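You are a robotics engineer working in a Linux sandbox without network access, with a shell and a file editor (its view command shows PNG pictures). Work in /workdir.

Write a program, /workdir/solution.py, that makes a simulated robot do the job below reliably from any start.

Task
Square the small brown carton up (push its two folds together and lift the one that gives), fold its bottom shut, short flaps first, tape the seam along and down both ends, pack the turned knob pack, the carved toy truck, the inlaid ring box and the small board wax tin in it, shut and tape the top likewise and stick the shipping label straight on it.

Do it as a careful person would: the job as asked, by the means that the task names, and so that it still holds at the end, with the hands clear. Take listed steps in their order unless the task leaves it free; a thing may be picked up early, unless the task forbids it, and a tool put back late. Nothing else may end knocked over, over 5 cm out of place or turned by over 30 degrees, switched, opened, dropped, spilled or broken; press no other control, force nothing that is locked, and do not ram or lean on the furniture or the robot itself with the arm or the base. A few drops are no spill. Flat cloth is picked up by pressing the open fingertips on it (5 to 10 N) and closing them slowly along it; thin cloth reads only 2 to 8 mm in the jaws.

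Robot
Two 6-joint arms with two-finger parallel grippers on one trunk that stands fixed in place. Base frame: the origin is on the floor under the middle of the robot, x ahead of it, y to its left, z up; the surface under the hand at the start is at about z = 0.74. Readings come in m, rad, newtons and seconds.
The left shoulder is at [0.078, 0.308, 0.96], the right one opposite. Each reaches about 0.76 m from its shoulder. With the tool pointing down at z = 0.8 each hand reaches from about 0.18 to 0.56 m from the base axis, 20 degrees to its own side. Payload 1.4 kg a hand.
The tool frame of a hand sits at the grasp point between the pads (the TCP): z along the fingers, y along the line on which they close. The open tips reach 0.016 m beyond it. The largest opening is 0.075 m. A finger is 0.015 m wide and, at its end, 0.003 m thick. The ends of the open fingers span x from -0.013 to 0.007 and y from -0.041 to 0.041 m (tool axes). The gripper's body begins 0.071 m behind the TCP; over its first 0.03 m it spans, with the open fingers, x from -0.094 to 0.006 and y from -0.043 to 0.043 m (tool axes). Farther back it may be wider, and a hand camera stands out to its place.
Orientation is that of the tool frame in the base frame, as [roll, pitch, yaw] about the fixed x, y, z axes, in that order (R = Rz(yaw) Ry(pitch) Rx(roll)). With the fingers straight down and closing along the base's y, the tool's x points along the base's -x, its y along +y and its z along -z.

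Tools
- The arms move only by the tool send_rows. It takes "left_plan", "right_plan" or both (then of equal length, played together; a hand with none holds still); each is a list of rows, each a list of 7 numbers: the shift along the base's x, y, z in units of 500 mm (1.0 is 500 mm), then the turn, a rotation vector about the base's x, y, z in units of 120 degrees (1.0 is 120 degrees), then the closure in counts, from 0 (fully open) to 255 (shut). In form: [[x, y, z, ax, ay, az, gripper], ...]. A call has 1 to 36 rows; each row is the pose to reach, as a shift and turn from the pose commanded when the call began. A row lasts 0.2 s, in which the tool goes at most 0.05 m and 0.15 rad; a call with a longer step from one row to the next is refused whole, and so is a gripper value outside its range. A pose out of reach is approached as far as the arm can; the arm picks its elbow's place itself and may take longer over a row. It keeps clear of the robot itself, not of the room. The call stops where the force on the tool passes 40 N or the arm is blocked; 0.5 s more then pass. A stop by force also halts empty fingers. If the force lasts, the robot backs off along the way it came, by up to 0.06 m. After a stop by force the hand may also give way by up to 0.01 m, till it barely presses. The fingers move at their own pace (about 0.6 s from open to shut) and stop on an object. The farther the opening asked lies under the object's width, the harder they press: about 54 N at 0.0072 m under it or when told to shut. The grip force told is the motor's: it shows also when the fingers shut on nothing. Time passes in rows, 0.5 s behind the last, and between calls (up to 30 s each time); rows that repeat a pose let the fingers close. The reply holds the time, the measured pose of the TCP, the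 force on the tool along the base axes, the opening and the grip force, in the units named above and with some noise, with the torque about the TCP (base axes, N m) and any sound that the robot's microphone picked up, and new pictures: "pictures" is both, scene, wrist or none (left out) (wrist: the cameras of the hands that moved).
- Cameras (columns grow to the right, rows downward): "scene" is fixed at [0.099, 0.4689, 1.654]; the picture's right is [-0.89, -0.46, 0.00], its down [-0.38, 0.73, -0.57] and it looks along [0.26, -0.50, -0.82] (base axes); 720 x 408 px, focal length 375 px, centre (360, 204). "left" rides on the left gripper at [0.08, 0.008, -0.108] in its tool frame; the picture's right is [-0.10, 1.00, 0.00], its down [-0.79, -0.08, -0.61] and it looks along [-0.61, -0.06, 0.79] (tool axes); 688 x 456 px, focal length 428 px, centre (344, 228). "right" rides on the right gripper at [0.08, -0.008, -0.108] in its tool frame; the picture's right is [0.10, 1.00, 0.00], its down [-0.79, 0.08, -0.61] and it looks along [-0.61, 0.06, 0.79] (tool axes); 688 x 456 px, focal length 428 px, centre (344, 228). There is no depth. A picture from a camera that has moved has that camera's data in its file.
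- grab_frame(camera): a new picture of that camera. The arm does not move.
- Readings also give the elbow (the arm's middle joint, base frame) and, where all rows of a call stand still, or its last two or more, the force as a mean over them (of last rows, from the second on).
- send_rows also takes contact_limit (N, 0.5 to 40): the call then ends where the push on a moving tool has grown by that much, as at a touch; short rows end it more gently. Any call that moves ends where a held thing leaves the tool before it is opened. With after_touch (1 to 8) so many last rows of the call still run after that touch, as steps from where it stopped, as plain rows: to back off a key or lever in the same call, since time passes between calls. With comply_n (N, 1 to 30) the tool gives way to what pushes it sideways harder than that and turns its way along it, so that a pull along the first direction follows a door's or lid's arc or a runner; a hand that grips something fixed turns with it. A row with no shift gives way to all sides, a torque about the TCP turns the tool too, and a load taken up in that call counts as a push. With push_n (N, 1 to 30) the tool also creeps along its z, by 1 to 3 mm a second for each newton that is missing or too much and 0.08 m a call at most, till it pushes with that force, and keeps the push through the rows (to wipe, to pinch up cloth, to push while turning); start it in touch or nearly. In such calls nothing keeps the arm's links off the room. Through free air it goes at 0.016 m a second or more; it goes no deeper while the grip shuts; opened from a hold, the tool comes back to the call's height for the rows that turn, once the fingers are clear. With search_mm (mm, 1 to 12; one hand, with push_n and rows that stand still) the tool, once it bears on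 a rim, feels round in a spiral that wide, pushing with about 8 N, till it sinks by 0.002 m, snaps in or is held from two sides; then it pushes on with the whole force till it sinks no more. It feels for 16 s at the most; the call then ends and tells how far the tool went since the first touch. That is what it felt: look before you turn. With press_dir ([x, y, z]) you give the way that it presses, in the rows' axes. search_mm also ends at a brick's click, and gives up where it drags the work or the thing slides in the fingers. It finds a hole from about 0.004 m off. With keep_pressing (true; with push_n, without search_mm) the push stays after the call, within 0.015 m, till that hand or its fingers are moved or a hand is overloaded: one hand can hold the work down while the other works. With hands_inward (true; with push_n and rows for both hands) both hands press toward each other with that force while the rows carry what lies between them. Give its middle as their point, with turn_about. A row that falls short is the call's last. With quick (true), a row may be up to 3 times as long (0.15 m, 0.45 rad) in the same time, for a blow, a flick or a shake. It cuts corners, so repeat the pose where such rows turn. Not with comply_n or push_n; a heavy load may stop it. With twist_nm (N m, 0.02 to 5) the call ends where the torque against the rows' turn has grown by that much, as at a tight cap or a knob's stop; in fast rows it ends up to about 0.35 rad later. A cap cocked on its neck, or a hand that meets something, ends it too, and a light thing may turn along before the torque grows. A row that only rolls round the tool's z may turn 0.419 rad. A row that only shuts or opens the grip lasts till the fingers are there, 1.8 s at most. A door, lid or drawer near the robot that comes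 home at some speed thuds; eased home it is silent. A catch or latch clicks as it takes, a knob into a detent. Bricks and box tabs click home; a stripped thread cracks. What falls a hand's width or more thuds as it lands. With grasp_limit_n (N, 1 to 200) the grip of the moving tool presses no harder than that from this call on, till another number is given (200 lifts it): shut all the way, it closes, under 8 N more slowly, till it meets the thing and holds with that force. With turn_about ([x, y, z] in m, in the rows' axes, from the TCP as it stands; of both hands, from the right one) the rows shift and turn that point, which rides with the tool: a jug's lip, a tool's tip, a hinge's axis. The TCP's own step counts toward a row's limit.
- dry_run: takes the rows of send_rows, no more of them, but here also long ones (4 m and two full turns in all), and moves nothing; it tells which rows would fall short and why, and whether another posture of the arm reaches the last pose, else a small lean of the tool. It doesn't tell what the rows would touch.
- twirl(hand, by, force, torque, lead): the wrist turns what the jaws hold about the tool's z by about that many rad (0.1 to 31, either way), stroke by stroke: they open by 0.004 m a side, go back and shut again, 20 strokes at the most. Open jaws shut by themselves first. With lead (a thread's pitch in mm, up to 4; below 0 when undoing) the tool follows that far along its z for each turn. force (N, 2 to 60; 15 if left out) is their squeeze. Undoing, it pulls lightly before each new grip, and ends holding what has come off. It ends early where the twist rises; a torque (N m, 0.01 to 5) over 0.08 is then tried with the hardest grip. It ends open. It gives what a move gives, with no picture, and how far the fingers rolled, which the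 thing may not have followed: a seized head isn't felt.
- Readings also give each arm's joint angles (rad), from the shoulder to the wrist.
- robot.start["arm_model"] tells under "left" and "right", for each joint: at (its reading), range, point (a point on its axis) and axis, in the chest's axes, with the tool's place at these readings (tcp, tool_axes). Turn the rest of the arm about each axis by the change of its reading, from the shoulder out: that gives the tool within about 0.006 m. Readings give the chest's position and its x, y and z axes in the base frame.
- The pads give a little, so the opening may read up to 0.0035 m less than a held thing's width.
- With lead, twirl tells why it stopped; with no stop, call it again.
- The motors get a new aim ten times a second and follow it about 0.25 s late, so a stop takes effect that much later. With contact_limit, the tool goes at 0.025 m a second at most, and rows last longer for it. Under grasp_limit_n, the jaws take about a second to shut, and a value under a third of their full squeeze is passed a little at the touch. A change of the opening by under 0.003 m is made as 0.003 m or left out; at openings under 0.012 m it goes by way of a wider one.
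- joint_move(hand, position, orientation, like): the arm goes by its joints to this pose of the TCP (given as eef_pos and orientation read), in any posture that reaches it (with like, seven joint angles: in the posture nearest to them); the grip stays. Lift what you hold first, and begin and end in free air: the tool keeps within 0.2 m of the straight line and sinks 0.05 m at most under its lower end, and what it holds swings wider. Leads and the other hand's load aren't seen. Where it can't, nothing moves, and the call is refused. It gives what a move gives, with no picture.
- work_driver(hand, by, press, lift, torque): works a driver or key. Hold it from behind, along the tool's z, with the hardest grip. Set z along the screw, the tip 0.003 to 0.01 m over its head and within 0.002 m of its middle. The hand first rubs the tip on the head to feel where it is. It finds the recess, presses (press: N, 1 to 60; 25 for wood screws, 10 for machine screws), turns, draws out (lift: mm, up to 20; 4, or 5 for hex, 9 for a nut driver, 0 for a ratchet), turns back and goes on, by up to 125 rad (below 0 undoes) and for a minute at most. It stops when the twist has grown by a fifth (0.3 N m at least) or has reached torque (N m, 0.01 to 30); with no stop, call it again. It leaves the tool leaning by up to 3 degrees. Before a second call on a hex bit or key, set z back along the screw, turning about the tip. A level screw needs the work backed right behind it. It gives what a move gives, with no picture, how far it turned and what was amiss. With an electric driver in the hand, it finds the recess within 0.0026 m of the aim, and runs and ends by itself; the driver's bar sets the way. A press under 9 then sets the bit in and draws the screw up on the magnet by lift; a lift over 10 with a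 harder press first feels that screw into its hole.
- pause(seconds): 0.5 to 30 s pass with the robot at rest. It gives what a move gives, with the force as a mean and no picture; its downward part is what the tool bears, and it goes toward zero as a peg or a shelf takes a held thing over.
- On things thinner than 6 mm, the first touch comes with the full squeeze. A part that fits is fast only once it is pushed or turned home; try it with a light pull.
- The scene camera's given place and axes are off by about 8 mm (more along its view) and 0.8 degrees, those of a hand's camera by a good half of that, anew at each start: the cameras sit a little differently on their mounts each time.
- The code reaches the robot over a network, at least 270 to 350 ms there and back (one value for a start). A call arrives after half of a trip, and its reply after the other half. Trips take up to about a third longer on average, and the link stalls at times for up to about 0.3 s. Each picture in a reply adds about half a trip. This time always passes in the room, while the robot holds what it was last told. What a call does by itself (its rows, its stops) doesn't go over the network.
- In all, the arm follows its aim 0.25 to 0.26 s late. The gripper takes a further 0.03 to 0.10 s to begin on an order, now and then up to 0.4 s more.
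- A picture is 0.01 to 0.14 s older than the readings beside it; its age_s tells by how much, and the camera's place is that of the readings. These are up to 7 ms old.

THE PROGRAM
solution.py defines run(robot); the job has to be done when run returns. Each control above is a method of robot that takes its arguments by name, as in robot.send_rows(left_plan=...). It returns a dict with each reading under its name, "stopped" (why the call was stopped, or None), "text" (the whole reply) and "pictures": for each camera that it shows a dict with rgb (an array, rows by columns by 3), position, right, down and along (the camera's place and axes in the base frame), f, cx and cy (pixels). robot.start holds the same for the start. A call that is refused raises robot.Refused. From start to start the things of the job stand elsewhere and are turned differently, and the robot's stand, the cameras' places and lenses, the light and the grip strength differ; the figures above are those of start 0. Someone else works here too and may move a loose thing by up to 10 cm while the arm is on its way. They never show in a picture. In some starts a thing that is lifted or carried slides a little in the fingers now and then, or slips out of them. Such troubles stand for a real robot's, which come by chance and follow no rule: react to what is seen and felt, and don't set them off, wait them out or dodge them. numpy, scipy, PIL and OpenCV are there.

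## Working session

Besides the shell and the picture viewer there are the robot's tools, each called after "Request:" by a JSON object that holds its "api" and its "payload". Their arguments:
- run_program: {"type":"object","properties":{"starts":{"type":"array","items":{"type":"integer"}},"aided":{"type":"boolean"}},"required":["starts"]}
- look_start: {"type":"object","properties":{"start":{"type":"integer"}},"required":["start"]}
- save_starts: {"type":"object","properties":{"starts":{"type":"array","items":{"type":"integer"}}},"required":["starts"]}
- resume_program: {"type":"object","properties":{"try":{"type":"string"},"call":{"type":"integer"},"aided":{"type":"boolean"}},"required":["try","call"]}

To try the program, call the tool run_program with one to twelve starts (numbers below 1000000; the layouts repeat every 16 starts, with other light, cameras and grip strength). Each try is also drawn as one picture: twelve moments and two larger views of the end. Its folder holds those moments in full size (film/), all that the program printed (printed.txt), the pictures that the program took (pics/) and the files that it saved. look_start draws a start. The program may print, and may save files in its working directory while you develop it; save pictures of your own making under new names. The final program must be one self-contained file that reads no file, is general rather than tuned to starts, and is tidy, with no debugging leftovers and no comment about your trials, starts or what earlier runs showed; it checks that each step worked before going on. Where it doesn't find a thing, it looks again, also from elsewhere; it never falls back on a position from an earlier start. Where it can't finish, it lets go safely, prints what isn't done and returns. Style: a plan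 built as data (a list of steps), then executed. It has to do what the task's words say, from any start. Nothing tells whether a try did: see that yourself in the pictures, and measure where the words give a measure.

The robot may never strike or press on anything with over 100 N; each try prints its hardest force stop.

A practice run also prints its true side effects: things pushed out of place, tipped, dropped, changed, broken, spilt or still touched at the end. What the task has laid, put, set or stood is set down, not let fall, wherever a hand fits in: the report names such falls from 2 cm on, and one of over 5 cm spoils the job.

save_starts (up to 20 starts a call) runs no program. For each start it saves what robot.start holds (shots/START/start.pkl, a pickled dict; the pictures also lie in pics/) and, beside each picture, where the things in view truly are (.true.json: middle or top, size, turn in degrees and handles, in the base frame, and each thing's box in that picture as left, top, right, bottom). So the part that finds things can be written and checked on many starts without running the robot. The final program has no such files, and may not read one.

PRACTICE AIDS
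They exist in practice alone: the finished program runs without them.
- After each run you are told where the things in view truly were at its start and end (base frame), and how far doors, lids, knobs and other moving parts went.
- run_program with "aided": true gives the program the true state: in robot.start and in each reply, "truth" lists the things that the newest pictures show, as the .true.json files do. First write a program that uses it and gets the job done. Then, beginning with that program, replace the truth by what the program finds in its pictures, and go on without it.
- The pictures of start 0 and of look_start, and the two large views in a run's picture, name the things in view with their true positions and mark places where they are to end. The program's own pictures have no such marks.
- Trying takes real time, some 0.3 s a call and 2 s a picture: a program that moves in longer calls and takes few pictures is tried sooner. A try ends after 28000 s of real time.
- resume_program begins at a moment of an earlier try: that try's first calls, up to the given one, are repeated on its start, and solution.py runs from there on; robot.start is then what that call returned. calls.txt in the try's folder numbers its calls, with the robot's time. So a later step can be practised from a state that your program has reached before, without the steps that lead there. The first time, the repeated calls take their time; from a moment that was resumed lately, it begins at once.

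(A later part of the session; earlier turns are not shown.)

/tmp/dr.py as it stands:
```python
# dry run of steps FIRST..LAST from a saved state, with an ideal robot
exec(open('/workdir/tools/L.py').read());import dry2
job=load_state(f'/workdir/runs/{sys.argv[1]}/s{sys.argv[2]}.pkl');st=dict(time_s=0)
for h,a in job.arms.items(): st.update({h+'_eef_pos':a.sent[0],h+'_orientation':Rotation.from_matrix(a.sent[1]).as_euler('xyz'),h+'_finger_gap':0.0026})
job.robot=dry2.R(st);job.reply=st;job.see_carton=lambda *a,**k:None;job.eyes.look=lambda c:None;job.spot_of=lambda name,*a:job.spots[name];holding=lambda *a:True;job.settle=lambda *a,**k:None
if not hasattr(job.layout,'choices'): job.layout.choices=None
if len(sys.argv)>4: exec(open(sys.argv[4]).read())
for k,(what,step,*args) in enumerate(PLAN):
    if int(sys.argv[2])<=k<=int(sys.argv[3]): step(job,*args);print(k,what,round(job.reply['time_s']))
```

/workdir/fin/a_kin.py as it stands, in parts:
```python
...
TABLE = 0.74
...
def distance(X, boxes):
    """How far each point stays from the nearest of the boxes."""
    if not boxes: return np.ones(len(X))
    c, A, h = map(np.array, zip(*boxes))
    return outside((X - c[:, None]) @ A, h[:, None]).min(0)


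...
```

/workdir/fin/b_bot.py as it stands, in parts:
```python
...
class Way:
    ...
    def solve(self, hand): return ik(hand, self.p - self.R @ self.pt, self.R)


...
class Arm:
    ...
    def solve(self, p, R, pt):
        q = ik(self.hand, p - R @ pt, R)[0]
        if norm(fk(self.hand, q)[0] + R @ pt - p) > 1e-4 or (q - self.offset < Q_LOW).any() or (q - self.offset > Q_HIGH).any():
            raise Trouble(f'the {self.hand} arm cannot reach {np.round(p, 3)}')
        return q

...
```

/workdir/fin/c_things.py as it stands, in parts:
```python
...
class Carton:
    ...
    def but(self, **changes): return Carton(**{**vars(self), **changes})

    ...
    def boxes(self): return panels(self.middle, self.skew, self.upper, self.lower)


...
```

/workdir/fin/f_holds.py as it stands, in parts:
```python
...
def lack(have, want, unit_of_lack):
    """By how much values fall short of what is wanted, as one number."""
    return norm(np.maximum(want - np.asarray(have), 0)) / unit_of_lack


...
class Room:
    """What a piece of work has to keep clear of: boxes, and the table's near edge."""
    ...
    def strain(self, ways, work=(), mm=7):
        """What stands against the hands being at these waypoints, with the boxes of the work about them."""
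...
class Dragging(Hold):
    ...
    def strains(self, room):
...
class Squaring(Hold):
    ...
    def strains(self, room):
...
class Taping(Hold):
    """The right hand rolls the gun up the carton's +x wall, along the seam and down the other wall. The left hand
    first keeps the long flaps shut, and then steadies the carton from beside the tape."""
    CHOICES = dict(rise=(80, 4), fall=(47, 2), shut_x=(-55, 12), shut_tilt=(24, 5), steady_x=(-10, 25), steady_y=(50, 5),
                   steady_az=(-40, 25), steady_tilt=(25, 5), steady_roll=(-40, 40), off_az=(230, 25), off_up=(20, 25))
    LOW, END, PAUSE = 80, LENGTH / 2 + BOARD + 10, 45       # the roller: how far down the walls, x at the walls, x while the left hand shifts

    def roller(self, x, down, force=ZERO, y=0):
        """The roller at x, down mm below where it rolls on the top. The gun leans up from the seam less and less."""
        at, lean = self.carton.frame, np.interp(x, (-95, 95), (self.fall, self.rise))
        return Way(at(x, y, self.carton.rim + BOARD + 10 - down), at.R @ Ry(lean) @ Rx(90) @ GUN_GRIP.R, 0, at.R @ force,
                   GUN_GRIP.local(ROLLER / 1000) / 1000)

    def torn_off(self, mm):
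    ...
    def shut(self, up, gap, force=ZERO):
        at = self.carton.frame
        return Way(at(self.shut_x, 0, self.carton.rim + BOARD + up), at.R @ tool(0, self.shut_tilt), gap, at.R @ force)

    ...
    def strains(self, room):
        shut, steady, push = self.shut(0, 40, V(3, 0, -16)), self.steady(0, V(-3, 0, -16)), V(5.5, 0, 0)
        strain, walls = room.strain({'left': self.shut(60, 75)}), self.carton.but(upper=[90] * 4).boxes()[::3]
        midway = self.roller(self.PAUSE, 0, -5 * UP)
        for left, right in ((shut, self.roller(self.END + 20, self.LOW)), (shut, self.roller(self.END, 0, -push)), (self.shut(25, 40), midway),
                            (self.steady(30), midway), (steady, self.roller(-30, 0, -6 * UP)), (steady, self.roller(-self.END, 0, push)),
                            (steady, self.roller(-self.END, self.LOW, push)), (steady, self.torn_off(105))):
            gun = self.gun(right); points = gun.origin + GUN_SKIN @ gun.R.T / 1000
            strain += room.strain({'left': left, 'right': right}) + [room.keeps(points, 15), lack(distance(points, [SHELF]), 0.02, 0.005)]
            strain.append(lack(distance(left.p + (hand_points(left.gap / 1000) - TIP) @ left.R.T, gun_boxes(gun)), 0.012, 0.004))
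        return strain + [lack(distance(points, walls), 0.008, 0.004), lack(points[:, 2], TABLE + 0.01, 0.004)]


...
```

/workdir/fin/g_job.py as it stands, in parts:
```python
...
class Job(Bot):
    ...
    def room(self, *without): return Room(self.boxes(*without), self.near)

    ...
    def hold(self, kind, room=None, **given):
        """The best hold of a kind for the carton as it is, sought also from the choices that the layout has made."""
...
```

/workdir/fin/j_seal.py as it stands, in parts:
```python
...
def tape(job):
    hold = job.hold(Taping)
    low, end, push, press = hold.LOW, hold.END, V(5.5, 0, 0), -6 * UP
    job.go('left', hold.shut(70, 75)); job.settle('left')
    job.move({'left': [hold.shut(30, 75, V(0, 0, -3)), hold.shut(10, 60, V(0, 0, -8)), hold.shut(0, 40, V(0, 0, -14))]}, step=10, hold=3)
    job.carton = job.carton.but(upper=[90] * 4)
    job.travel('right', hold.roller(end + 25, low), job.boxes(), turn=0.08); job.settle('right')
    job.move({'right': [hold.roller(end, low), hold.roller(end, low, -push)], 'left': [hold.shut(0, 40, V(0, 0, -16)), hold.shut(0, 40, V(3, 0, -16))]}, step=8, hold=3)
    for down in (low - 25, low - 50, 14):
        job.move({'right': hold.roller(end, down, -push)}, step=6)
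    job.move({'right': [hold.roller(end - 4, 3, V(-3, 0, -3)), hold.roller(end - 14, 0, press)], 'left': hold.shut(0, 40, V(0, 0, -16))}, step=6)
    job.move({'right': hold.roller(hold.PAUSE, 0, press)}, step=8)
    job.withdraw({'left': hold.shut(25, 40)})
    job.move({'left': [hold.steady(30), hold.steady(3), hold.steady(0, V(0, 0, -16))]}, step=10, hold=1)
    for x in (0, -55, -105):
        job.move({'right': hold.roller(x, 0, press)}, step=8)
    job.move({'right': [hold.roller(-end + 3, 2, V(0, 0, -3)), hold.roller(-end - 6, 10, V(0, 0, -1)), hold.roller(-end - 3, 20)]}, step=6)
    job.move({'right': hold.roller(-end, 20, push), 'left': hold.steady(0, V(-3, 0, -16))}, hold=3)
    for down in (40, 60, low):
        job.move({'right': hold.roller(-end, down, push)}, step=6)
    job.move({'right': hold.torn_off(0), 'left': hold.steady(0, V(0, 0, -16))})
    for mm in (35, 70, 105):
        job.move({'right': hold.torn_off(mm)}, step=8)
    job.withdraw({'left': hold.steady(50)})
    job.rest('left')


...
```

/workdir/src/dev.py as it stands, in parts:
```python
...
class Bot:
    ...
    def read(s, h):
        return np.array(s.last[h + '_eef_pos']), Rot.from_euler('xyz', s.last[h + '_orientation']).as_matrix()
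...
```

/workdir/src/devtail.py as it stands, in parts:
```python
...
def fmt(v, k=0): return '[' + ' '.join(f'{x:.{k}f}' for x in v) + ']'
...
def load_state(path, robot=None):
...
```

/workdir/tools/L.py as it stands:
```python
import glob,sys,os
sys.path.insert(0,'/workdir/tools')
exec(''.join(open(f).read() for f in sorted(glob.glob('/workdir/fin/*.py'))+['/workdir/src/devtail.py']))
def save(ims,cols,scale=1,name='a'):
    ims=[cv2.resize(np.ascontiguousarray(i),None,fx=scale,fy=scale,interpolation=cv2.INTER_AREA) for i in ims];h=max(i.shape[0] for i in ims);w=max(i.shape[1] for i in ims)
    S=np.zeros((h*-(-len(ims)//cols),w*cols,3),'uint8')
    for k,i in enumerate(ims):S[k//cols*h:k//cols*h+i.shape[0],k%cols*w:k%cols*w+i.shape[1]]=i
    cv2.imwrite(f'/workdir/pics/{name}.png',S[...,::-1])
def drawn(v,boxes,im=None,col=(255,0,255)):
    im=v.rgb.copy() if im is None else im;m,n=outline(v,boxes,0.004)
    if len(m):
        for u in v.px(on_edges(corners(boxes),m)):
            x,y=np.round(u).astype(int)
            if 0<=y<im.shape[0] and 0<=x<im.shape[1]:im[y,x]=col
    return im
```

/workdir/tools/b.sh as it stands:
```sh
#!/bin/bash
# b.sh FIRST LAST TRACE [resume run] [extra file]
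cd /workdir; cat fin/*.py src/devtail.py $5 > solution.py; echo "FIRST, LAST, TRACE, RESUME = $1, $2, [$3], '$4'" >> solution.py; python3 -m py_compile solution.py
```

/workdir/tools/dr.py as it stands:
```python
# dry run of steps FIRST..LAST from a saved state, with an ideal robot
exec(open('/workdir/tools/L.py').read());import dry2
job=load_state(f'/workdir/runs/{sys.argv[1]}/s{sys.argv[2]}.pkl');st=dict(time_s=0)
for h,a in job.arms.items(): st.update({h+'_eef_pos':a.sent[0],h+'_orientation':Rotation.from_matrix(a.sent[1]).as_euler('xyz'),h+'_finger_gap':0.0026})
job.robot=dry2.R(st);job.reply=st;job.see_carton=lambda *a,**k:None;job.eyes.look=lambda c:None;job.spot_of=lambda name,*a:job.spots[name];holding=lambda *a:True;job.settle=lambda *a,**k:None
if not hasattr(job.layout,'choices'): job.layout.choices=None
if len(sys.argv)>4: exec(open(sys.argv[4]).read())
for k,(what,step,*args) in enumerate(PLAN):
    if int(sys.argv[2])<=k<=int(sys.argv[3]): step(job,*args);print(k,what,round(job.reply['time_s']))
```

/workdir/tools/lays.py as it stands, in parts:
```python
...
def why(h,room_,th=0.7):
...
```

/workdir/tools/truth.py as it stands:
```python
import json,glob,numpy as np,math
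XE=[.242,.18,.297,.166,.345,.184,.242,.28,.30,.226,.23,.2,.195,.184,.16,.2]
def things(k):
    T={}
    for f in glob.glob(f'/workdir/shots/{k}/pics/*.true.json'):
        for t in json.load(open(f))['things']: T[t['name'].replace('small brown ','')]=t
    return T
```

```bash
cd /workdir; cat fin/d_see.py fin/e_find.py
```

```text
# ---------------------------------------------------------------- seeing

HUES = {    # range of hue in degrees, and range of colour strength
    'card': (50, 74, 0.2, 0.6), 'tan': (50, 88, 0.17, 0.62), 'brown': (18, 48, 0.24, 1.2), 'red': (-14, 18, 0.4, 3),
    'green': (120, 178, 0.18, 3), 'blue': (200, 265, 0.25, 3)}


def whiteness(rgb):
    """The colour of the table in a picture: that of its bluest part."""
    pixels = rgb[::3, ::3].reshape(-1, 3).astype(float)
    bright = pixels[(pixels[:, 2] >= np.percentile(pixels[:, 2], 85)) & (pixels.max(1) < 250)]
    white = np.median(bright if len(bright) else pixels, 0) + 2
    return white / white.max()


def grown(mask, pixels): return cv2.dilate(mask.astype('uint8'), np.ones((2 * pixels + 1,) * 2, 'uint8')) > 0


class View:
    """A picture, with the place of its camera and the arms as they were read."""

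    def __init__(self, camera, picture, arms):
        self.camera, self.rgb, self.f = camera, picture['rgb'], picture['f']
        self.centre = V(picture['cx'] - 0.5, picture['cy'] - 0.5)
        u, _, vt = np.linalg.svd(np.array([picture['right'], picture['down'], picture['along']]).T)
        self.told = self.p, self.R = V(*picture['position']), u @ vt
        self.arms = {hand: (arm.q_read, arm.gap / 1000) for hand, arm in arms.items()}

    def place(self, mount, offsets):
        """Corrects the camera's place by the error of its mount and by the arms' joint offsets."""
        p, R = self.told; R = R @ rotv(mount[3:]); p = p + R @ mount[:3]
        self.offsets = offsets
        if self.camera in HANDS:
            q = self.arms[self.camera][0]
            (p0, R0), (p1, R1) = fk(self.camera, q), fk(self.camera, q + offsets[self.camera])
            p, R = p1 + R1 @ R0.T @ (p - p0), R1 @ R0.T @ R
        self.p, self.R = p, R

    def develop(self, white):
        """Works out brightness, hue and colour strength against the table's colour, and what the robot hides."""
        rgb = (cv2.GaussianBlur(self.rgb.astype('float32'), (0, 0), 0.7) + 2) / white.astype('float32')
        self.hidden = self.robot_mask()
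        rgb /= np.percentile(rgb.max(2)[~self.hidden], 88)
        red, green, blue = np.moveaxis(rgb + 0.01, 2, 0)
        a, b = np.log(red / green), np.log(green / blue)
        self.light, self.strength, self.hue = rgb.max(2), np.hypot(a, b), (np.degrees(np.arctan2(b, a)) + 60) % 360 - 60
        self.brown = np.clip((red - blue) / (red + green + blue + 0.05) / 0.16, 0, 1)

    def px(self, X):
        v = (np.asarray(X) - self.p) @ self.R
        return v[..., :2] / np.maximum(v[..., 2:], 0.01) * self.f + self.centre

    def ray(self, uv):
        uv = (np.asarray(uv, float) - self.centre) / self.f
        return np.concatenate([uv, np.ones_like(uv[..., :1])], -1) @ self.R.T

    def on_level(self, uv, z):
        d = self.ray(uv)
        return self.p + d * ((z - self.p[2]) / np.minimum(d[..., 2:], -0.01))

    def cover(self, *clouds):
        """The pixels within the outlines of clouds of points."""
        mask = np.zeros(self.rgb.shape[:2], 'uint8')
        for X in clouds:
            X = X[(X - self.p) @ self.R[:, 2] > 0.02]
            if len(X) > 2: cv2.fillConvexPoly(mask, cv2.convexHull(np.clip(self.px(X), -2e4, 2e4).astype('int32')), 1)
        return mask > 0

    def robot_mask(self):
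        clouds, own = [skin([SHELF], 0.05), skin([(V(-0.06, 0, 1.3), LEVEL, V(0.04, 0.04, 0.45))], 0.05)], []
        for hand, (q, gap) in self.arms.items():
            p, R, P, _ = chain(hand, q + self.offsets[hand])
            fingers = [p + finger_points(gap, side) @ R.T for side in (-1, 1)]
            if hand == self.camera:
                own = fingers
                continue
            links = [(P[0] - UP * 0.11, P[1], 0.05), (P[1], P[2], 0.045), (P[2], P[3], 0.05), (P[3], P[4], 0.045)]
            clouds += [np.vstack([c + BALL * r for c in np.linspace(a, b, 4)]) for a, b, r in links]
            clouds += [p + part @ R.T for part in (PALM[:84], PALM[84:88], PALM[88:])] + fingers
        mask = grown(self.cover(*clouds), 4) | grown(self.cover(*own), 12)
        mask[380:] |= bool(own)
        return mask

    def colour(self, name):
        low, high, weak, strong = HUES[name]
        return (self.hue > low) & (self.hue < high) & (self.strength > weak) & (self.strength < strong) & (self.light > 0.06)

    def sample(self, field, uv, outside=np.nan):
        uv = uv.astype('float32')
        return cv2.remap(field.astype('float32'), uv[..., 0], uv[..., 1], cv2.INTER_LINEAR, borderValue=outside)

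    def card(self):
        """How brown each pixel is; unknown where the robot or a coloured thing is seen."""
        other = (self.strength > 0.25) & (self.light > 0.15) & ((self.hue < 40) | (self.hue > 110) | (self.strength > 0.75))
        return np.where(self.hidden | other, np.nan, self.brown).astype('float32')


def ray_hits(origin, rays, boxes):
    """Whether each ray meets one of the boxes."""
    hit = np.zeros(len(rays), bool)
    for c, A, h in boxes:
        start, d = (origin - c) @ A, rays @ A + 1e-12
        a, b = (-h - start) / d, (h - start) / d
        enter = np.minimum(a, b).max(1)
        hit |= (enter < np.maximum(a, b).min(1)) & (enter > 0)
    return hit


def on_edges(C, marks):
    """The points that marks (box, corner, corner, share of the way) stand for among the corners C."""
    box, i, j = marks[:, :3].astype(int).T
    return C[box, i] * (1 - marks[:, 3:]) + C[box, j] * marks[:, 3:]


def outline(view, boxes, gap=0.008):
    """Marks on the boxes' common outline in a view, and the outward normals there."""
    C = corners(boxes)
    marks = np.array([(b, i, j, (k + 0.5) / n) for b in range(len(C)) for i, j in EDGES
                      for n in [int(norm(C[b, i] - C[b, j]) / gap)] for k in range(n)])
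    X = on_edges(C, marks); uv = view.px(X)
    d = view.px(on_edges(C, marks + V(0, 0, 0, 0.01))) - uv
    n = d[:, ::-1] * V(1, -1) / (norm(d, axis=1)[:, None] + 1e-9)
    a, b, far_a, far_b = (ray_hits(view.p, view.ray(uv + n * k), boxes) for k in (0.15, -0.15, 4, -4))
    good = (a != b) & (far_a == a) & (far_b == b) & ((X - view.p) @ view.R[:, 2] > 0.03)
    n[a] *= -1
    return marks[good], n[good]


def seek(view, field, uv, n, reach, width=3):
    """How far along n the field steps down from 1 to 0, whether it does, and whether it is known there."""
    k = np.arange(-reach - width, reach + width + 1); m = 2 * reach + 1
    profile = view.sample(field, uv[:, None] + n[:, None] * k[:, None])
    drop = sum(profile[:, width - j:width - j + m] - profile[:, width + j:width + j + m] for j in range(1, width + 1)) / width
    known = np.isfinite(drop[:, reach]); drop = np.nan_to_num(drop, nan=-1)
    i = np.argmax(drop - 0.3 * np.abs(k[width:-width]) / reach, 1).clip(1, m - 2)
    a, b, c = (drop[np.arange(len(uv)), i + j] for j in (-1, 0, 1))
    return i - reach + np.clip(0.5 * (c - a) / np.maximum(2 * b - a - c, 1e-3), -1, 1), (b > 0.45) & (np.minimum(a, c) > 0), known


def softened(misses):
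    """Misses made smaller the larger they are, so that a few wild ones do not lead a fit."""
    return np.sign(misses) * np.sqrt(np.log1p(np.square(misses)))


def fit_outline(views, build, x, spread, reaches, more=lambda x: [], field=View.card, likely=None):
    """Fits x so that the boxes build(x) lie on the outline of a field of the views, x staying within about spread
    of where it is likely.

    Gives x, and the share of the visible outline that then fits.
    """
    start, fields = x if likely is None else likely, [field(v) for v in views]
    for reach in reaches:
        boxes = build(x); C = corners(boxes); found = []; seen = fitting = 0
        for view, values in zip(views, fields):
            marks, n = outline(view, boxes)
            if not len(marks): continue
            uv = view.px(on_edges(C, marks))
            mm = view.f / norm(view.p - C.mean((0, 1))) / 1000
            d, good, known = seek(view, values, uv, n, max(3, int(reach * mm)))
            found.append((view, marks[good], n[good], (uv + n * d[:, None])[good]))
            seen += known.sum(); fitting += (good & (abs(d) < max(2, 3 * mm))).sum()

        def misses(x):
            C = corners(build(x))
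            pixels = np.concatenate([((v.px(on_edges(C, m)) - uv) * n).sum(1) for v, m, n, uv in found] + [more(x)])
            return np.r_[0.4 * softened(pixels / max(1, reach / 8)), (x - start) / spread]

        fit = least_squares(misses, x, max_nfev=6, x_scale=spread)
        x = fit.x
    build(x)
    return x, fitting / max(seen, 1)


GRID = np.stack(np.meshgrid(np.arange(0.05, 0.85, 0.004), np.arange(-0.8, 0.5, 0.004), [TABLE], indexing='ij'), -1)[:, :, 0]


def laid_on(view, field, X):
    """A field of a view at the points X; nan where those are not seen."""
    return np.where((X - view.p) @ view.R[:, 2] > 0.05, view.sample(np.where(view.hidden, np.nan, field), view.px(X)), np.nan)


def votes(views, field, X=GRID):
    """The mean of a field, less a half, over the views that see the points X."""
    laid = np.array([laid_on(v, field(v), X) for v in views])
    return (np.nansum(laid - 0.5, 0) / np.maximum(np.isfinite(laid).sum(0), 1)).astype('float32')


def best_match(values, pattern, yaws):
    """The score and the spot at which pattern(x, y), in mm, matches values on GRID best."""
    u, v = np.meshgrid(*[np.arange(-62, 63) * 4.0] * 2, indexing='ij'); best = (-np.inf,)
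    for yaw in yaws:
        kernel = pattern(np.stack([u * cos(yaw) + v * sin(yaw), v * cos(yaw) - u * sin(yaw)], -1)).astype('float32')
        score = cv2.filter2D(values, -1, kernel, borderType=cv2.BORDER_CONSTANT)
        best = max(best, (score.max(), score.argmax(), yaw))
    return best[0], V(*GRID.reshape(-1, 3)[best[1], :2], best[2])


def flat_carton(views):
    """The rough spot of the flat carton: the rectangle with the most card in it and the least about it."""
    def pattern(X): return 2 * (outside(X, V(185, 126)) < 0) - 1 * (outside(X, V(185, 126)) < 24)
    score, spot = best_match(votes(views, lambda v: v.colour('card') & (v.light > 0.4)), pattern, range(-150, 30, 3))
    return shifted(spot, -75) if score > 800 else None


def fingertips(views):
    """Where a hand camera sees its open fingers' ends: pairs of tool point and pixel."""
    view, found = views[0], []
    dark = np.median([v.light for v in views], 0); p, R = fk(view.camera, view.arms[view.camera][0] + view.offsets[view.camera])
    for side in (-1, 1):
        end = V(0.007, side * 0.0393, 0.016); x, y = view.px(p + R @ end).astype(int) - 45
        window = dark[y:y + 100, x:x + 90]
        labels = cv2.connectedComponents((window < 0.5 * np.median(window[:10]) + 0.06).astype('uint8'))[1]
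        rows, columns = np.nonzero((labels == np.bincount(labels[-1], labels[-1] > 0).argmax()) & (labels > 0))
        if len(rows) and rows.min() > 0: found.append((end, V(x + columns[rows < rows.min() + 4].mean(), y + rows.min() - 0.5)))
    return found


class Eyes:
    """The three cameras: the errors of their mounts, and the table's colour in each."""

    def __init__(self, bot):
        self.bot, self.white = bot, {}
        self.mounts = {camera: np.zeros(6) for camera in (*HANDS, 'scene')}

    def place(self, view):
        view.place(self.mounts[view.camera], {hand: arm.offset for hand, arm in self.bot.arms.items()})

    def refresh(self, view):
        self.place(view); view.develop(self.white.get(view.camera, whiteness(view.rgb)))
        return view

    def look(self, camera):
        return self.refresh(View(camera, self.bot.call('grab_frame', camera=camera)['pictures'][camera], self.bot.arms))

    def calibrate(self, views, spot, reaches, landmarks=()):
        """Finds joint offsets and camera mounts from views of the flat carton and of landmarks (spot and patches).

        Gives the carton, and the share of its outline that fits.
        """
        for camera in self.mounts:
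            self.white[camera] = np.median([whiteness(v.rgb) for v in views if v.camera == camera], 0)
        for view in views: self.refresh(view)
        own = {hand: [v for v in views if v.camera == hand] for hand in HANDS}
        tips = [(own[hand][0], *pair) for hand in HANDS for pair in fingertips(own[hand])]

        def build(x):
            for k, camera in enumerate(self.mounts): self.mounts[camera] = x[3 + 6 * k:9 + 6 * k]
            self.bot.left.offset, self.bot.right.offset = x[21:27], x[27:33]
            for view in views: self.place(view)
            return Carton(x[:3]).boxes()

        def more(x):
            poses = [fk(v.camera, v.arms[v.camera][0] + v.offsets[v.camera]) for v, _, _ in tips]
            misses = [np.repeat(v.px(p + R @ end) - uv, 8) / 2 for (v, end, uv), (p, R) in zip(tips, poses)]
            misses += [p.misses(at) / p.mm for at, (_, seen) in zip(x[33:].reshape(-1, 3), landmarks) for p in seen]
            return np.concatenate([[], *misses])

        mount, loose = V(3, 3, 5, 7, 7, 7) / 1000, V(0.03, 0.03, 4)
        spread = np.r_[loose, mount, mount, mount * 2.5, [0.02, 0.02, 0.02, 0.04, 0.04, 0.04] * 2, np.tile(loose, len(landmarks))]
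        spots = np.ravel([at for at, _ in landmarks])
        x = np.r_[spot, *self.mounts.values(), self.bot.left.offset, self.bot.right.offset, spots]
        x, share = fit_outline(views, build, x, spread, reaches, more, likely=np.r_[spot, np.zeros(30), spots])
        for view in views: self.refresh(view)
        for arm in self.bot.arms.values(): arm.q = arm.q_read + arm.offset
        return Carton(x[:3]), share

# ---------------------------------------------------------------- finding the things

LOOKS = {   # a thing's parts: their colour, and points on their skin in its frame
    'knob pack': [('blue', block(GOODS['knob pack'], (0, 0, 18)))],
    'ring box': [('brown', block(GOODS['ring box'], (0, 0, 19)))],
    'toy truck': [('tan', np.vstack([block((92, 28, 16), (0, 0, 15)), block((26, 28, 2), (0, 0, 37))]))],
    'wax tin': [('green', disc(23, 30))],
    'gun': [('red', disc(36, 54, *ROLL[:2])), ('red', block((124, 17, 35), ZERO) @ Rz(-4) + V(-84, -18, 28))]}
SYMMETRY = {'knob pack': 180, 'ring box': 90, 'toy truck': 180, 'wax tin': 1, 'gun': 360}
COMPASS = np.array([(cos(a), sin(a)) for a in range(0, 360, 20)])


class Patch:
    """A patch of one colour in a view: how far it reaches in each direction, where its edge is not hidden."""

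    def __init__(self, view, contour, blind, cloud):
        self.view, self.cloud = view, cloud
        reach = contour @ COMPASS.T; ends = contour[reach.argmax(0)]
        self.reach, self.free = reach.max(0) + 0.5, ~blind[ends[:, 1], ends[:, 0]]
        self.at = view.on_level((contour.min(0) + contour.max(0)) / 2, TABLE + cloud[:, 2].mean() / 1000)
        self.mm = (self.at - view.p) @ view.R[:, 2] / view.f * 1000
        self.size = (self.reach[:9] + self.reach[9:]).max() * self.mm / norm(cloud[:, None] - cloud, axis=2).max()

    def misses(self, spot):
        """By how many mm the part's outline passes the patch's, were the thing at spot."""
        at = on_table(*spot)
        return ((self.view.px(at.origin + self.cloud @ at.R.T / 1000) @ COMPASS.T).max(0) - self.reach)[self.free] * self.mm


def patches(view, colour, cloud, covered):
    """The patches of a colour that are about as large as a part."""
    blind = view.hidden | view.cover(*covered)
    mask = cv2.morphologyEx((view.colour(colour) & ~blind).astype('uint8'), cv2.MORPH_OPEN, np.ones((2, 2), 'uint8'), anchor=(0, 0))
    mask = cv2.morphologyEx(np.roll(mask, (1, 1), (0, 1)), cv2.MORPH_CLOSE, np.ones((3, 3), 'uint8'))
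    blind[[0, -1]] = blind[:, [0, -1]] = True; blind = grown(blind, 2)
    contours = [c[:, 0] for c in cv2.findContours(mask, cv2.RETR_EXTERNAL, cv2.CHAIN_APPROX_SIMPLE)[0] if cv2.contourArea(c) > 25]
    found = [Patch(view, c, blind, cloud) for c in contours]
    return [p for p in found if 0.45 < p.size < 1.35 and p.free.sum() > 6 and 0.13 < p.at[0] < 0.85 and -0.75 < p.at[1] < 0.5]


def locate(name, views, covering, near=None):
    """The spot of a thing in the views (or None) and its patches. The boxes covering hide what looks like it."""
    covered = [c + (SIGNS * (h + 0.004)) @ A.T for c, A, h in covering]
    parts = [[p for v in views for p in patches(v, colour, cloud, covered)] for colour, cloud in LOOKS[name]]
    seeds = [p for p in parts[0] if near is None or norm(p.at[:2] - near[:2]) < 0.2]
    best, offset = (9, None, []), LOOKS[name][0][1].mean(0) * V(1, 1, 0) / 1000
    while seeds:
        seed = max(seeds, key=lambda s: sum(p.free.sum() for p in seeds if norm(p.at - s.at) < 0.025))
        seeds = [p for p in seeds if norm(p.at - seed.at) > 0.025]
        own = [p for p in parts[0] if norm(p.at - seed.at) < 0.04] + [p for k in parts[1:] for p in k if 0.09 < norm(p.at - seed.at) < 0.17]

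        def misses(spot, scale): return softened(np.concatenate([p.misses(spot) for p in own]) / scale)

        middle = np.median([p.at for p in own if p.cloud is seed.cloud], 0)
        spot = min((V(*(middle - Rz(yaw) @ offset)[:2], yaw) for yaw in range(-180, 180, 10)), key=lambda s: norm(misses(s, 6)))
        for scale in (4, 1.5): spot = least_squares(misses, spot, args=(scale,), x_scale=V(0.001, 0.001, 1), max_nfev=12).x
        fitting = {p: (abs(p.misses(spot)) < 4 + p.mm).sum() for p in own}
        own = [p for p in own if fitting[p] > 0.6 * p.free.sum()]
        score = sum(map(fitting.get, own))
        if score > best[0] and len({id(p.cloud) for p in own}) == len(parts): best = score, spot, own
    return best[1:]


def paper(view): return np.where(view.hidden, np.nan, np.clip((view.light - 0.45) / 0.35, 0, 1)).astype('float32')


def fit_label(views, spot, reaches):
    return fit_outline(views, lambda x: shape('feeder', x)[1:], spot, V(0.01, 0.01, 4), reaches, field=paper)


def feeder(views):
    """The spot of the label on its feeder: a white rectangle with a dark margin on three sides."""
    def pattern(X):
        label, top = outside(X, V(*LABEL[:2]) / 2) < 0, outside(X - V(0, 38), V(60, 47)) < 0
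        return (label & (X[..., 1] > -15)) * 1.0 - (top & ~label)
    score, spot = best_match(votes(views, paper, GRID + UP * LABEL_HEIGHT / 1000), pattern, range(-180, 0, 4))
    return fit_label(views, spot, (8, 5, 3))[0] if score > 90 else None


def leaflet(views, covering):
    """The spot of the leaflet's foot: that of the leaning plane on which the views agree about its drawings."""
    y, s = np.meshgrid(np.arange(-0.35, 0.45, 0.005), np.arange(0.02, 0.24, 0.005))
    plane = np.stack([s * sin(LEAFLET_LEAN), y, s * cos(LEAFLET_LEAN)], -1)
    fields = [np.where(v.hidden | grown(v.cover(*corners(covering)), 4), np.nan, v.brown).astype('float32') for v in views]

    def agreement(x, yaw):
        X = V(x, -0.3, TABLE) + plane @ Rz(yaw).T
        laid = [np.where((X - v.p) @ v.R[:, 2] > 0.05, v.sample(f, v.px(X)), np.nan) for v, f in zip(views, fields)]
        marks = np.nan_to_num([cv2.blur(a, (3, 3)) - cv2.GaussianBlur(a, (11, 11), 4) for a in laid])
        return marks.sum(0) ** 2 - (marks ** 2).sum(0)

    x, yaw = max(itertools.product(np.arange(0.52, 0.9, 0.008), (-5, 0, 5)), key=lambda c: agreement(*c).sum())
    weight = np.sqrt(np.maximum(agreement(x, yaw).sum(0), 0))
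    return shifted(V(x, -0.3, yaw), 0, 1000 * y[0][np.convolve(weight, np.hanning(91) ** 0.3, 'same').argmax()])


def table_edges(views):
    """The x of the table's near edge, and the y of its right and left edges."""
    top, x, y = votes(views, lambda v: v.light > 0.42) - 0.05, GRID[:, 0, 0], GRID[0, :, 1]
    near = x[np.cumsum(top[x < 0.42][:, (y > -0.4) & (y < 0.2)].mean(1)).argmin()]
    across = np.cumsum(top[(x > near + 0.02) & (x < near + 0.3)].mean(0))
    return near, (y[across.argmin()], y[across.argmax()])


def fit_carton(views, carton):
    """The carton's state fitted to the views, and the share of its outline that fits."""
    def state(x): return carton.but(spot=x[:3], skew=x[3], upper=x[4:8], lower=x[8:])
    squared = carton.skew > 20
    flaps = [np.where((angles < 45) & free, 4, 0.01) for angles, free in ((carton.upper, squared), (carton.lower, squared and carton.lying))]
    spread = np.r_[0.02, 0.02, 5, 8 if squared and carton.lower.min() < 45 else 0.01, *flaps]
    x = np.r_[carton.spot, carton.skew, carton.upper, carton.lower]
    x, share = fit_outline(views, lambda x: state(x).boxes(), x, spread, (24, 14, 8, 5))
    return state(x), share


def sought_carton(views, carton):
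    """The carton at the spot, up to 0.13 m from its own, where its outline best parts card from other things."""
    shifts = np.array([(x, y, 0) for x, y in itertools.product(np.arange(-0.128, 0.13, 0.008), repeat=2)])
    fields, best = [v.card() for v in views], (-np.inf,)
    for turn in range(-45, 46, 5):
        boxes, score = carton.but(spot=carton.spot + V(0, 0, turn)).boxes(), np.zeros(len(shifts))
        for view, field in zip(views, fields):
            marks, n = outline(view, boxes, 0.02)
            if not len(marks): continue
            uv = view.px(on_edges(corners(boxes), marks) + shifts[:, None]); n = n * 0.008 * view.f / norm(view.p - carton.middle.origin)
            score += np.nansum(view.sample(field, uv - n) - view.sample(field, uv + n), 1)
        best = max(best, (score.max(), score.argmax(), turn))
    return carton.but(spot=carton.spot + V(*shifts[best[1], :2], best[2]))
```

```bash
cd /workdir; cat > /tmp/t3.py <<'E'
exec(open('/workdir/tools/lays.py').read())
job=load_state('/workdir/runs/079_start0/s9.pkl')
print(job.carton.spot, job.carton.rim)
h=job.hold(Taping);print(why(h,job.room('carton')))
E
python3 /tmp/t3.py
```

```text
[  0.42292013  -0.06917988 -37.74950966] 176.5
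  Taping 86 50 -44 19 -23 56 -40 30 -37 265 69 | 7.9
l:lim=2.0 apart=7.9 r:behind=2.5 other=1.8
```

```bash
cd /workdir; cat > /tmp/t3.py <<'E'
exec(open('/workdir/tools/lays.py').read())
job=load_state('/workdir/runs/079_start0/s9.pkl')
def each(h,room):
    S=Room.strain;K=['lim','give','self','behind','table','fixed','work','arm'];n=[0]
    def st(self,ways,work=(),mm=7):
        r=S(self,ways,work,mm);names=[h_[0]+':'+k for h_ in ways for k in K]+['apart']
        print(n[0],' '.join(f'{a}={v:.1f}' for a,v in zip(names,r) if v>0.3), *[fmt(np.degrees(w.solve(h_)[0])) for h_,w in ways.items()]);n[0]+=1
        return r
    Room.strain=st;h.strains(room);Room.strain=S
h=job.hold(Taping);each(h,job.room('carton'))
h=Taping([c[0] for c in Taping.CHOICES.values()],carton=job.carton);each(h,job.room('carton'))
E
python3 /tmp/t3.py; diff <(sed -n '/^class Taping/,/^class Tipping/p' bak/fin_0822/f_holds.py) /dev/null | cut -c1-220
```

```text
  Taping 86 50 -44 19 -23 56 -40 30 -37 265 69 | 7.9
0 l:lim=2.0 [47 41 45 75 93 8]
1  [47 37 65 59 93 8] [2 13 104 -9 43 -18]
2  [47 37 65 59 93 8] [4 8 92 7 44 -17]
3 apart=7.9 [47 38 58 65 93 8] [21 -10 111 2 62 -20]
4 apart=1.4 [32 38 61 59 69 -4] [21 -10 111 2 62 -20]
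5  [32 37 68 52 69 -4] [49 -20 123 -3 93 -28]
6  [32 37 68 52 69 -4] [80 -12 124 -11 125 -34]
7  [32 37 68 52 69 -4] [80 -5 138 -31 125 -34]
8 r:behind=2.5 [32 37 68 52 69 -4] [87 -18 124 -4 132 -33]
0  [47 29 65 62 94 9]
1  [47 29 80 48 94 9] [5 9 110 -12 46 -22]
2  [47 29 80 48 94 9] [7 4 97 5 48 -21]
3 apart=10.1 [47 28 74 54 94 9] [25 -12 115 0 67 -24]
4 l:lim=2.6 apart=5.1 [34 48 41 72 73 -1] [25 -12 115 0 67 -24]
5 l:lim=1.0 [34 46 52 63 73 -1] [53 -20 125 -5 97 -31]
6 l:lim=1.0 r:behind=0.6 [34 46 52 63 73 -1] [82 -10 124 -13 128 -37]
7 l:lim=1.0 r:behind=0.6 [34 46 52 63 73 -1] [82 -3 138 -33 128 -37]
8 l:lim=1.0 r:self=6.6 r:behind=9.1 [34 46 52 63 73 -1] [103 -10 133 -16 148 -29]
1,40d0
< class Taping(Hold):
<     """The right hand rolls the gun up the carton's +x wall, along the seam and down the other wall. The left hand
<     first keeps the long flaps shut, and then steadies the carton from beside the tape."""
<     CHOICES = dict(rise=(80, 4), fall=(47, 2), shut_x=(-50, 12), shut_tilt=(22, 5), steady_x=(0, 25), steady_y=(48, 5),
<                    steady_az=(-40, 25), steady_tilt=(22, 5), steady_roll=(0, 40))
<     LEG, END = 68, LENGTH / 2 + BOARD + 12
< 
<     def roller(self, x, down, lean, force=ZERO):
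<         """The roller at x, down mm below where it rolls on the top, with the gun leaning up from the seam."""
<         at = self.carton.frame
<         return Way(at(x, 0, self.carton.rim + BOARD + 12 - down), at.R @ Ry(lean) @ Rx(90) @ GUN_GRIP.R, 0, at.R @ force,
<                    GUN_GRIP.local(ROLLER / 1000) / 1000)
< 
<     def shut(self, up, gap, force=ZERO):
<         at = self.carton.frame
<         return Way(at(self.shut_x, 0, self.carton.rim + BOARD + up), at.R @ tool(0, self.shut_tilt), gap, at.R @ force)
< 
<     def steady(self, up, force=ZERO):
<         at = self.carton.frame
<         return Way(at(self.steady_x, self.steady_y, self.carton.rim + BOARD + up),
<                    at.R @ tool(self.steady_az, self.steady_tilt, self.steady_roll), 0, at.R @ force)
< 
<     def gun(self, way):
<         R = way.R @ GUN_GRIP.R.T
<         return Frame(way.p - R @ ROLLER / 1000, R)
< 
<     def strains(self, room):
<         shut, steady, low = self.shut(0, 40, V(3, 0, -16)), self.steady(0, V(-3, 0, -16)), self.LEG + 12
<         strain, boxes = room.strain({'left': self.shut(60, 75)}), self.carton.but(upper=[90] * 4).boxes()[::3]
<         for left, right in ((shut, self.roller(self.END + 15, low, self.rise)), (shut, self.roller(self.END, low, self.rise, V(-5.5, 0, 0))),
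<                             (shut, self.roller(50, 0, self.rise - 6, V(0, 0, -6))), (None, self.roller(self.END, 0, self.rise, V(-5.5, 0, 0))),
<                             (steady, self.roller(-self.END, 0, self.fall, V(5.5, 0, 0))), (steady, self.roller(-self.END, low, self.fall, V(5.5, 0, 0))),
<                             (None, self.roller(-self.END - 50, -10, self.fall + 10))):
<             gun = self.gun(right); points = gun.origin + GUN_SKIN @ gun.R.T / 1000
<             strain += room.strain({'right': right}, boxes) + [room.keeps(points, 15)]
<             if left: strain += room.strain({'left': left}, gun_boxes(gun), 12) + room.strain({'left': left, 'right': right})[-1:]
<         return strain
< 
< 
< class Tipping(Hold):
```

```bash
cd /workdir; sed -i 's/np.interp(x, (-95, 95), (self.fall, self.rise))/np.interp(x, (-105, self.PAUSE), (self.fall, self.rise))/; s/LOW, END, PAUSE = 80, LENGTH \/ 2 + BOARD + 10, 45 /LOW, END, PAUSE = 80, LENGTH \/ 2 + BOARD + 10, 52 /' fin/f_holds.py; sed -i 's/strain, walls = room.strain({.left.: self.shut(60, 75)})/strain, walls = room.strain({"left": self.shut(50, 75)})/; s/{"left": self.shut(50, 75)}/{'"'left'"': self.shut(50, 75)}/' fin/f_holds.py; python3 /tmp/t3.py | head -10
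```

```text
  Taping 83 49 -63 28 -25 52 -42 29 -46 306 26 | 0.3
0  [48 22 79 51 95 9]
1  [48 23 89 40 95 9] [4 11 107 -11 44 -19]
2  [48 23 89 40 95 9] [6 6 94 6 46 -19]
3  [48 22 84 45 95 9] [14 -4 106 3 54 -16]
4  [32 40 57 63 69 2] [14 -4 106 3 54 -16]
5  [32 39 65 56 69 2] [46 -19 122 -1 89 -25]
6  [32 39 65 56 69 2] [81 -11 124 -11 126 -35]
7  [32 39 65 56 69 2] [81 -5 138 -31 126 -35]
8  [32 39 65 56 69 2] [72 -36 142 -5 117 -30]
```

```bash
cd /workdir; python3 - <<'E'
import re
s=open('fin/f_holds.py').read()
s=s.replace("return strain + [lack(distance(points, walls), 0.008, 0.004), lack(points[:, 2], TABLE + 0.01, 0.004)]","return strain + [lack(-self.off_az, -265, 2), lack(points[:, 2], TABLE + 0.01, 0.004)]")
s=s.replace("strain, walls = room.strain({'left': self.shut(50, 75)}), self.carton.but(upper=[90] * 4).boxes()[::3]","strain = room.strain({'left': self.shut(50, 75)})")
open('fin/f_holds.py','w').write(s)
s=open('fin/j_seal.py').read()
s=s.replace("hold.shut(70, 75)","hold.shut(62, 75)")
open('fin/j_seal.py','w').write(s)
E
python3 /tmp/t3.py | head -10; python3 tools/dr.py 079_start0 9 11; tools/b.sh 9 11 "9" 079_start0
```

```text
  Taping 83 50 -63 28 -28 51 -44 29 -52 230 91 | 0.5
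0  [48 22 79 51 95 9]
1  [48 23 89 40 95 9] [4 11 107 -11 44 -20]
2  [48 23 89 40 95 9] [6 6 94 6 46 -19]
3  [48 22 85 45 95 9] [14 -5 106 3 55 -16]
4  [32 40 57 64 68 5] [14 -5 106 3 55 -16]
5  [32 39 65 57 68 5] [46 -19 122 -1 88 -25]
6  [32 39 65 57 68 5] [80 -12 124 -11 125 -35]
7  [32 39 65 57 68 5] [80 -5 138 -31 125 -35]
8 r:behind=0.5 [32 39 65 57 68 5] [82 -11 117 -5 127 -34]
  Taping 83 50 -63 28 -28 51 -44 29 -52 230 91 | 0.5
9 tape 65
10 gun back 82
11 inspect 120
```

Request:
{"api": "resume_program", "payload": {"try": "079_start0", "call": 325, "aided": true}}

```text
start 0: the program ran to its end; ended at 864 s after 63 calls; force stops 0; side effects: none; picture: runs/080_start0/film.png
truly, at the start (base frame, m): small brown carton middle [0.506, -0.221, 0.742], turned -89.0 degrees; turned knob pack middle [0.447, 0.208, 0.758], turned -175.0 degrees; small brown carton inside top [0.461, -0.222, 0.818], turned -89.0 degrees; carved toy truck middle [0.492, 0.017, 0.759], turned 97.0 degrees; inlaid ring box middle [0.363, -0.055, 0.759], turned -13.0 degrees; small board wax tin middle [0.323, 0.085, 0.755], turned -37.0 degrees; shipping label middle [0.594, 0.043, 0.815], turned -102.0 degrees; small brown carton left bottom flap middle [0.42, -0.188, 0.748], turned to 0.0 degrees (shut 90.0, open 0.0); small brown carton front bottom flap middle [0.417, -0.223, 0.742], turned to 0.0 degrees (shut 90.0, open 0.0); small brown carton left wall middle [0.505, -0.186, 0.748], turned to 2.0 degrees (shut 90.0, open 0.0); small brown carton back bottom flap middle [0.42, -0.373, 0.751], turned to 0.0 degrees (shut 90.0, open 0.0); small brown carton back wall middle [0.509, -0.371, 0.751], turned to 178.0 degrees (shut 90.0, open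 0.0); small brown carton left top flap middle [0.59, -0.184, 0.748], turned to 0.0 degrees (shut 90.0, open 0.0); small brown carton front top flap middle [0.595, -0.219, 0.742], turned to 0.0 degrees (shut 90.0, open 0.0); small brown carton back top flap middle [0.598, -0.369, 0.751], turned to 0.0 degrees (shut 90.0, open 0.0); label feeder middle [0.619, 0.038, 0.777], turned -102.0 degrees
truly, at the end (base frame, m): small brown carton middle [0.352, -0.03, 0.866], turned -51.0 degrees; turned knob pack middle [0.447, 0.208, 0.758], turned -175.0 degrees; small brown carton inside top [0.412, 0.019, 0.911], turned -51.0 degrees; carved toy truck middle [0.557, 0.187, 0.759], turned 96.0 degrees; inlaid ring box middle [0.336, 0.179, 0.759], turned -13.0 degrees; small board wax tin middle [0.304, 0.11, 0.755], turned -27.0 degrees; shipping label middle [0.594, 0.043, 0.815], turned -102.0 degrees; small brown carton right bottom flap middle [0.46, -0.039, 0.914], turned to 89.6 degrees (shut 90.0, open 0.0); small brown carton front bottom flap middle [0.375, -0.011, 0.941], turned to 51.7 degrees (shut 90.0, open 0.0); small brown carton right wall middle [0.484, -0.069, 0.866], turned to 88.7 degrees (shut 90.0, open 0.0); small brown carton left bottom flap middle [0.365, 0.074, 0.915], turned to 88.0 degrees (shut 90.0, open 0.0); small brown carton back bottom flap middle [0.45, 0.046, 0.94], turned to 53.3 degrees (shut 90.0, open 0.0); small brown carton left wall middle [0.342, 0.104, 0.866], turned to 88.7 degrees (shut 90.0, open 0.0); small brown carton right top flap middle [0.484, -0.069, 0.782], turned to -0.0 degrees (shut 90.0, open 0.0); small brown carton back wall middle [0.473, 0.065, 0.866], turned to 91.3 degrees (shut 90.0, open 0.0);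 small brown carton front top flap middle [0.353, -0.03, 0.778], turned to 0.9 degrees (shut 90.0, open 0.0)
truly, parts that move: small brown carton left bottom flap turns from 90 (shut) to 0 (open) degrees: 0 at the start, 0 to 137.1 on the way, 88 at the end; small brown carton front bottom flap turns from 90 (shut) to 0 (open) degrees: 0 at the start, -2.1 to 90.4 on the way, 51.7 at the end; small brown carton left wall turns from 90 (shut) to 0 (open) degrees: 2 at the start, 2 to 89.9 on the way, 88.7 at the end; small brown carton back bottom flap turns from 90 (shut) to 0 (open) degrees: 0 at the start, -5 to 90.4 on the way, 53.3 at the end; small brown carton back wall turns from 90 (shut) to 0 (open) degrees: 178 at the start, 90.1 to 178 on the way, 91.3 at the end; small brown carton left top flap turns from 90 (shut) to 0 (open) degrees: 0 at the start, 0 to 1.1 on the way, 1.1 at the end; small brown carton front top flap turns from 90 (shut) to 0 (open) degrees: 0 at the start, 0 to 2.8 on the way, 0.9 at the end; small brown carton back top flap turns from 90 (shut) to 0 (open) degrees: 0 at the start, 0 to 1.6 on the way, 1.6 at the end
t=2 fb=90 lb=91 lW=90 rb=91 c[370 -133 866]-39/90
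#334 r[117 -2 131] F[-5 -0 1] g22 bb=90 bt=2 fb=90 lb=91 lW=90 rb=91 c[370 -133 866]-39/90 heard: rip
#335 r[116 -2 156] F[-5 -1 1] g22 bb=90 bt=2 fb=90 lb=91 lW=90 rb=91 c[370 -133 866]-39/90 heard: rip
#336 r[116 -2 172] F[-5 -0 1] g22 bb=90 bt=2 fb=90 lb=91 lW=90 rb=91 c[370 -133 866]-39/90 heard: rip
#337 r[120 -24 158] F[-2 1 -2] g22 l[-67 -1 177] F[0 0 -16] g39 bb=90 bt=2 fb=90 lb=91 lW=90 rb=91 c[370 -133 866]-39/90
#338 r[117 -25 164] F[-5 0 -1] g22 bb=90 bt=2 fb=90 lb=91 lW=90 rb=91 c[370 -133 866]-39/90
#339 l[-72 1 204] F[3 0 -1] g40 bb=70 bt=2 fb=68 lb=89 lW=88 rb=90 c[342 -112 866]-42/90
#340 l[-37 49 172] F[0 0 -15] bb=77 bt=2 fb=53 ft=2 lb=89 lW=88 rb=90 c[349 -33 866]-52/90
#341 r[38 -48 155] F[-3 3 -4] g22 bb=78 bt=2 fb=53 ft=3 lb=89 lW=88 rb=90 c[348 -34 866]-52/90
#342 r[-6 -55 171] F[-2 5 -8] g22 bb=78 bt=2 fb=53 ft=3 lb=89 lW=88 rb=90 c[348 -34 866]-52/90 heard: snap
#343 r[-109 -36 144] F[0 2 -0] g22 bb=78 bt=2 fb=53 ft=2 lb=89 lW=88 rb=90 c[348 -34 866]-52/90
#344 r[-123 -17 159] F[1 4 0] g22 bb=79 bt=2 fb=53 ft=2 lb=89 lW=88 rb=90 c[349 -33 866]-52/90
#345 r[-67 -29 183] F[-0 -1 1] g22 l[-40 45 170] F[-2 1 -16] bb=80 bt=2 fb=53 ft=3 lb=89 lW=88 rb=90 c[348 -34 866]-52/90
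#346 r[-66 -31 164] F[-0 -0 0] g22 bb=80 bt=2 fb=53 ft=3 lb=89 lW=88 rb=90 c[348 -34 866]-52/90
#347 r[-65 -34 145] F[0 1 0] g22 bb=80 bt=2 fb=53 ft=3 lb=89 lW=88 rb=90 c[348 -34 866]-52/90
#348 r[-63 -36 124] F[1 1 -0] g22 bb=80 bt=2 fb=53 ft=3 lb=89 lW=88 rb=90 c[348 -34 866]-52/90
#349 r[-115 -22 105] F[1 5 -2] g22 l[-38 47 170] F[0 1 -16] bb=80 bt=2 fb=53 lb=89 lW=88 rb=90 c[349 -33 866]-52/90
#350 r[-122 -17 137] F[1 3 -0] g22 bb=80 bt=2 fb=53 lb=89 lW=88 rb=90 c[350 -33 866]-52/90
#351 r[-125 -12 173] F[0 3 0] g22 bb=80 bt=2 fb=53 lb=89 lW=88 rb=90 c[350 -33 866]-52/90
  #352 NOTE None ['right hand out of reach, approached as far as the arm can: row 4 (row 4: the arm would meet the other arm; short by 0.00']
#352 r[-124 -15 188] F[1 0 -4] g22 bb=80 bt=2 fb=53 lb=89 lW=88 rb=90 c[350 -33 866]-52/90
#353 l[-30 54 228] F[0 -0 -1] bb=53 bt=2 fb=52 lb=88 lW=89 rb=90 c[352 -30 866]-51/90
9 tape #354 t769 cpu2 bb=53 bt=2 fb=52 lb=88 lW=89 rb=90 c[352 -30 866]-51/90
  see #372 [415 24 -50] 0.79 n5 sk90 [90 90 90 90] err[-2 6 0]1
10 gun back #372 t0 cpu3 
  #381 NOTE None ['right hand out of reach, approached as far as the arm can: row 11 (row 11: joint 4 at its end (1 is at the shoulder); sh']
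11 inspect #388 t0 cpu1
```

```bash
cd /workdir; head -12 runs/080_start0/printed.txt | cut -c1-200; ls runs/080_start0/film runs/080_start0/pics | head -40; tail -62 runs/080_start0/calls.txt | cut -c1-150 | head -16
```

```text
  Taping 83 50 -63 28 -28 51 -44 29 -52 230 91 | 0.5
#327 l[-63 0 241] F[-0 0 0] bb=48 bt=2 fb=48 lb=87 lW=90 rb=90 c[371 -134 866]-39/90
#328 l[-67 -1 178] F[0 0 -14] g39 bb=90 bt=2 fb=90 lb=91 lW=90 rb=91 c[370 -133 866]-39/90
#331 r[157 19 321] F[1 2 1] g22 bb=90 bt=2 fb=90 lb=91 lW=90 rb=91 c[370 -133 866]-39/90
#332 r[157 20 316] F[1 1 1] g22 bb=90 bt=2 fb=90 lb=91 lW=90 rb=91 c[370 -133 866]-39/90
#333 r[117 -1 111] F[-5 1 -1] g22 l[-66 -1 178] F[3 0 -16] g39 bb=90 bt=2 fb=90 lb=91 lW=90 rb=91 c[370 -133 866]-39/90
#334 r[117 -2 131] F[-5 -0 1] g22 bb=90 bt=2 fb=90 lb=91 lW=90 rb=91 c[370 -133 866]-39/90 heard: rip
#335 r[116 -2 156] F[-5 -1 1] g22 bb=90 bt=2 fb=90 lb=91 lW=90 rb=91 c[370 -133 866]-39/90 heard: rip
#336 r[116 -2 172] F[-5 -0 1] g22 bb=90 bt=2 fb=90 lb=91 lW=90 rb=91 c[370 -133 866]-39/90 heard: rip
#337 r[120 -24 158] F[-2 1 -2] g22 l[-67 -1 177] F[0 0 -16] g39 bb=90 bt=2 fb=90 lb=91 lW=90 rb=91 c[370 -133 866]-39/90
#338 r[117 -25 164] F[-5 0 -1] g22 bb=90 bt=2 fb=90 lb=91 lW=90 rb=91 c[370 -133 866]-39/90
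#339 l[-72 1 204] F[3 0 -1] g40 bb=70 bt=2 fb=68 lb=89 lW=88 rb=90 c[342 -112 866]-42/90
runs/080_start0/film:
00_413s.png
01_435s.png
02_484s.png
03_510s.png
04_539s.png
05_602s.png
06_635s.png
07_706s.png
08_745s.png
09_785s.png
10_864s.png
11_864s.png

runs/080_start0/pics:
418_left.json
418_left.png
420_left.json
420_left.png
422_right.json
422_right.png
425_right.json
425_right.png
426_scene.json
426_scene.png
428_left.json
428_left.png
431_left.json
431_left.png
433_right.json
433_right.png
437_right.json
437_right.png
439_left.json
439_left.png
443_left.json
443_left.png
327 707.1 s send_rows
328 709.9 s send_rows
329 718.3 s send_rows
330 720.9 s send_rows
331 722.2 s send_rows
332 723.4 s send_rows
333 726.1 s send_rows
334 727.9 s send_rows
335 729.8 s send_rows
336 731.2 s send_rows
337 732.9 s send_rows
338 735.3 s send_rows
339 737.0 s send_rows
340 740.7 s send_rows
341 743.0 s send_rows
342 745.2 s send_rows
```

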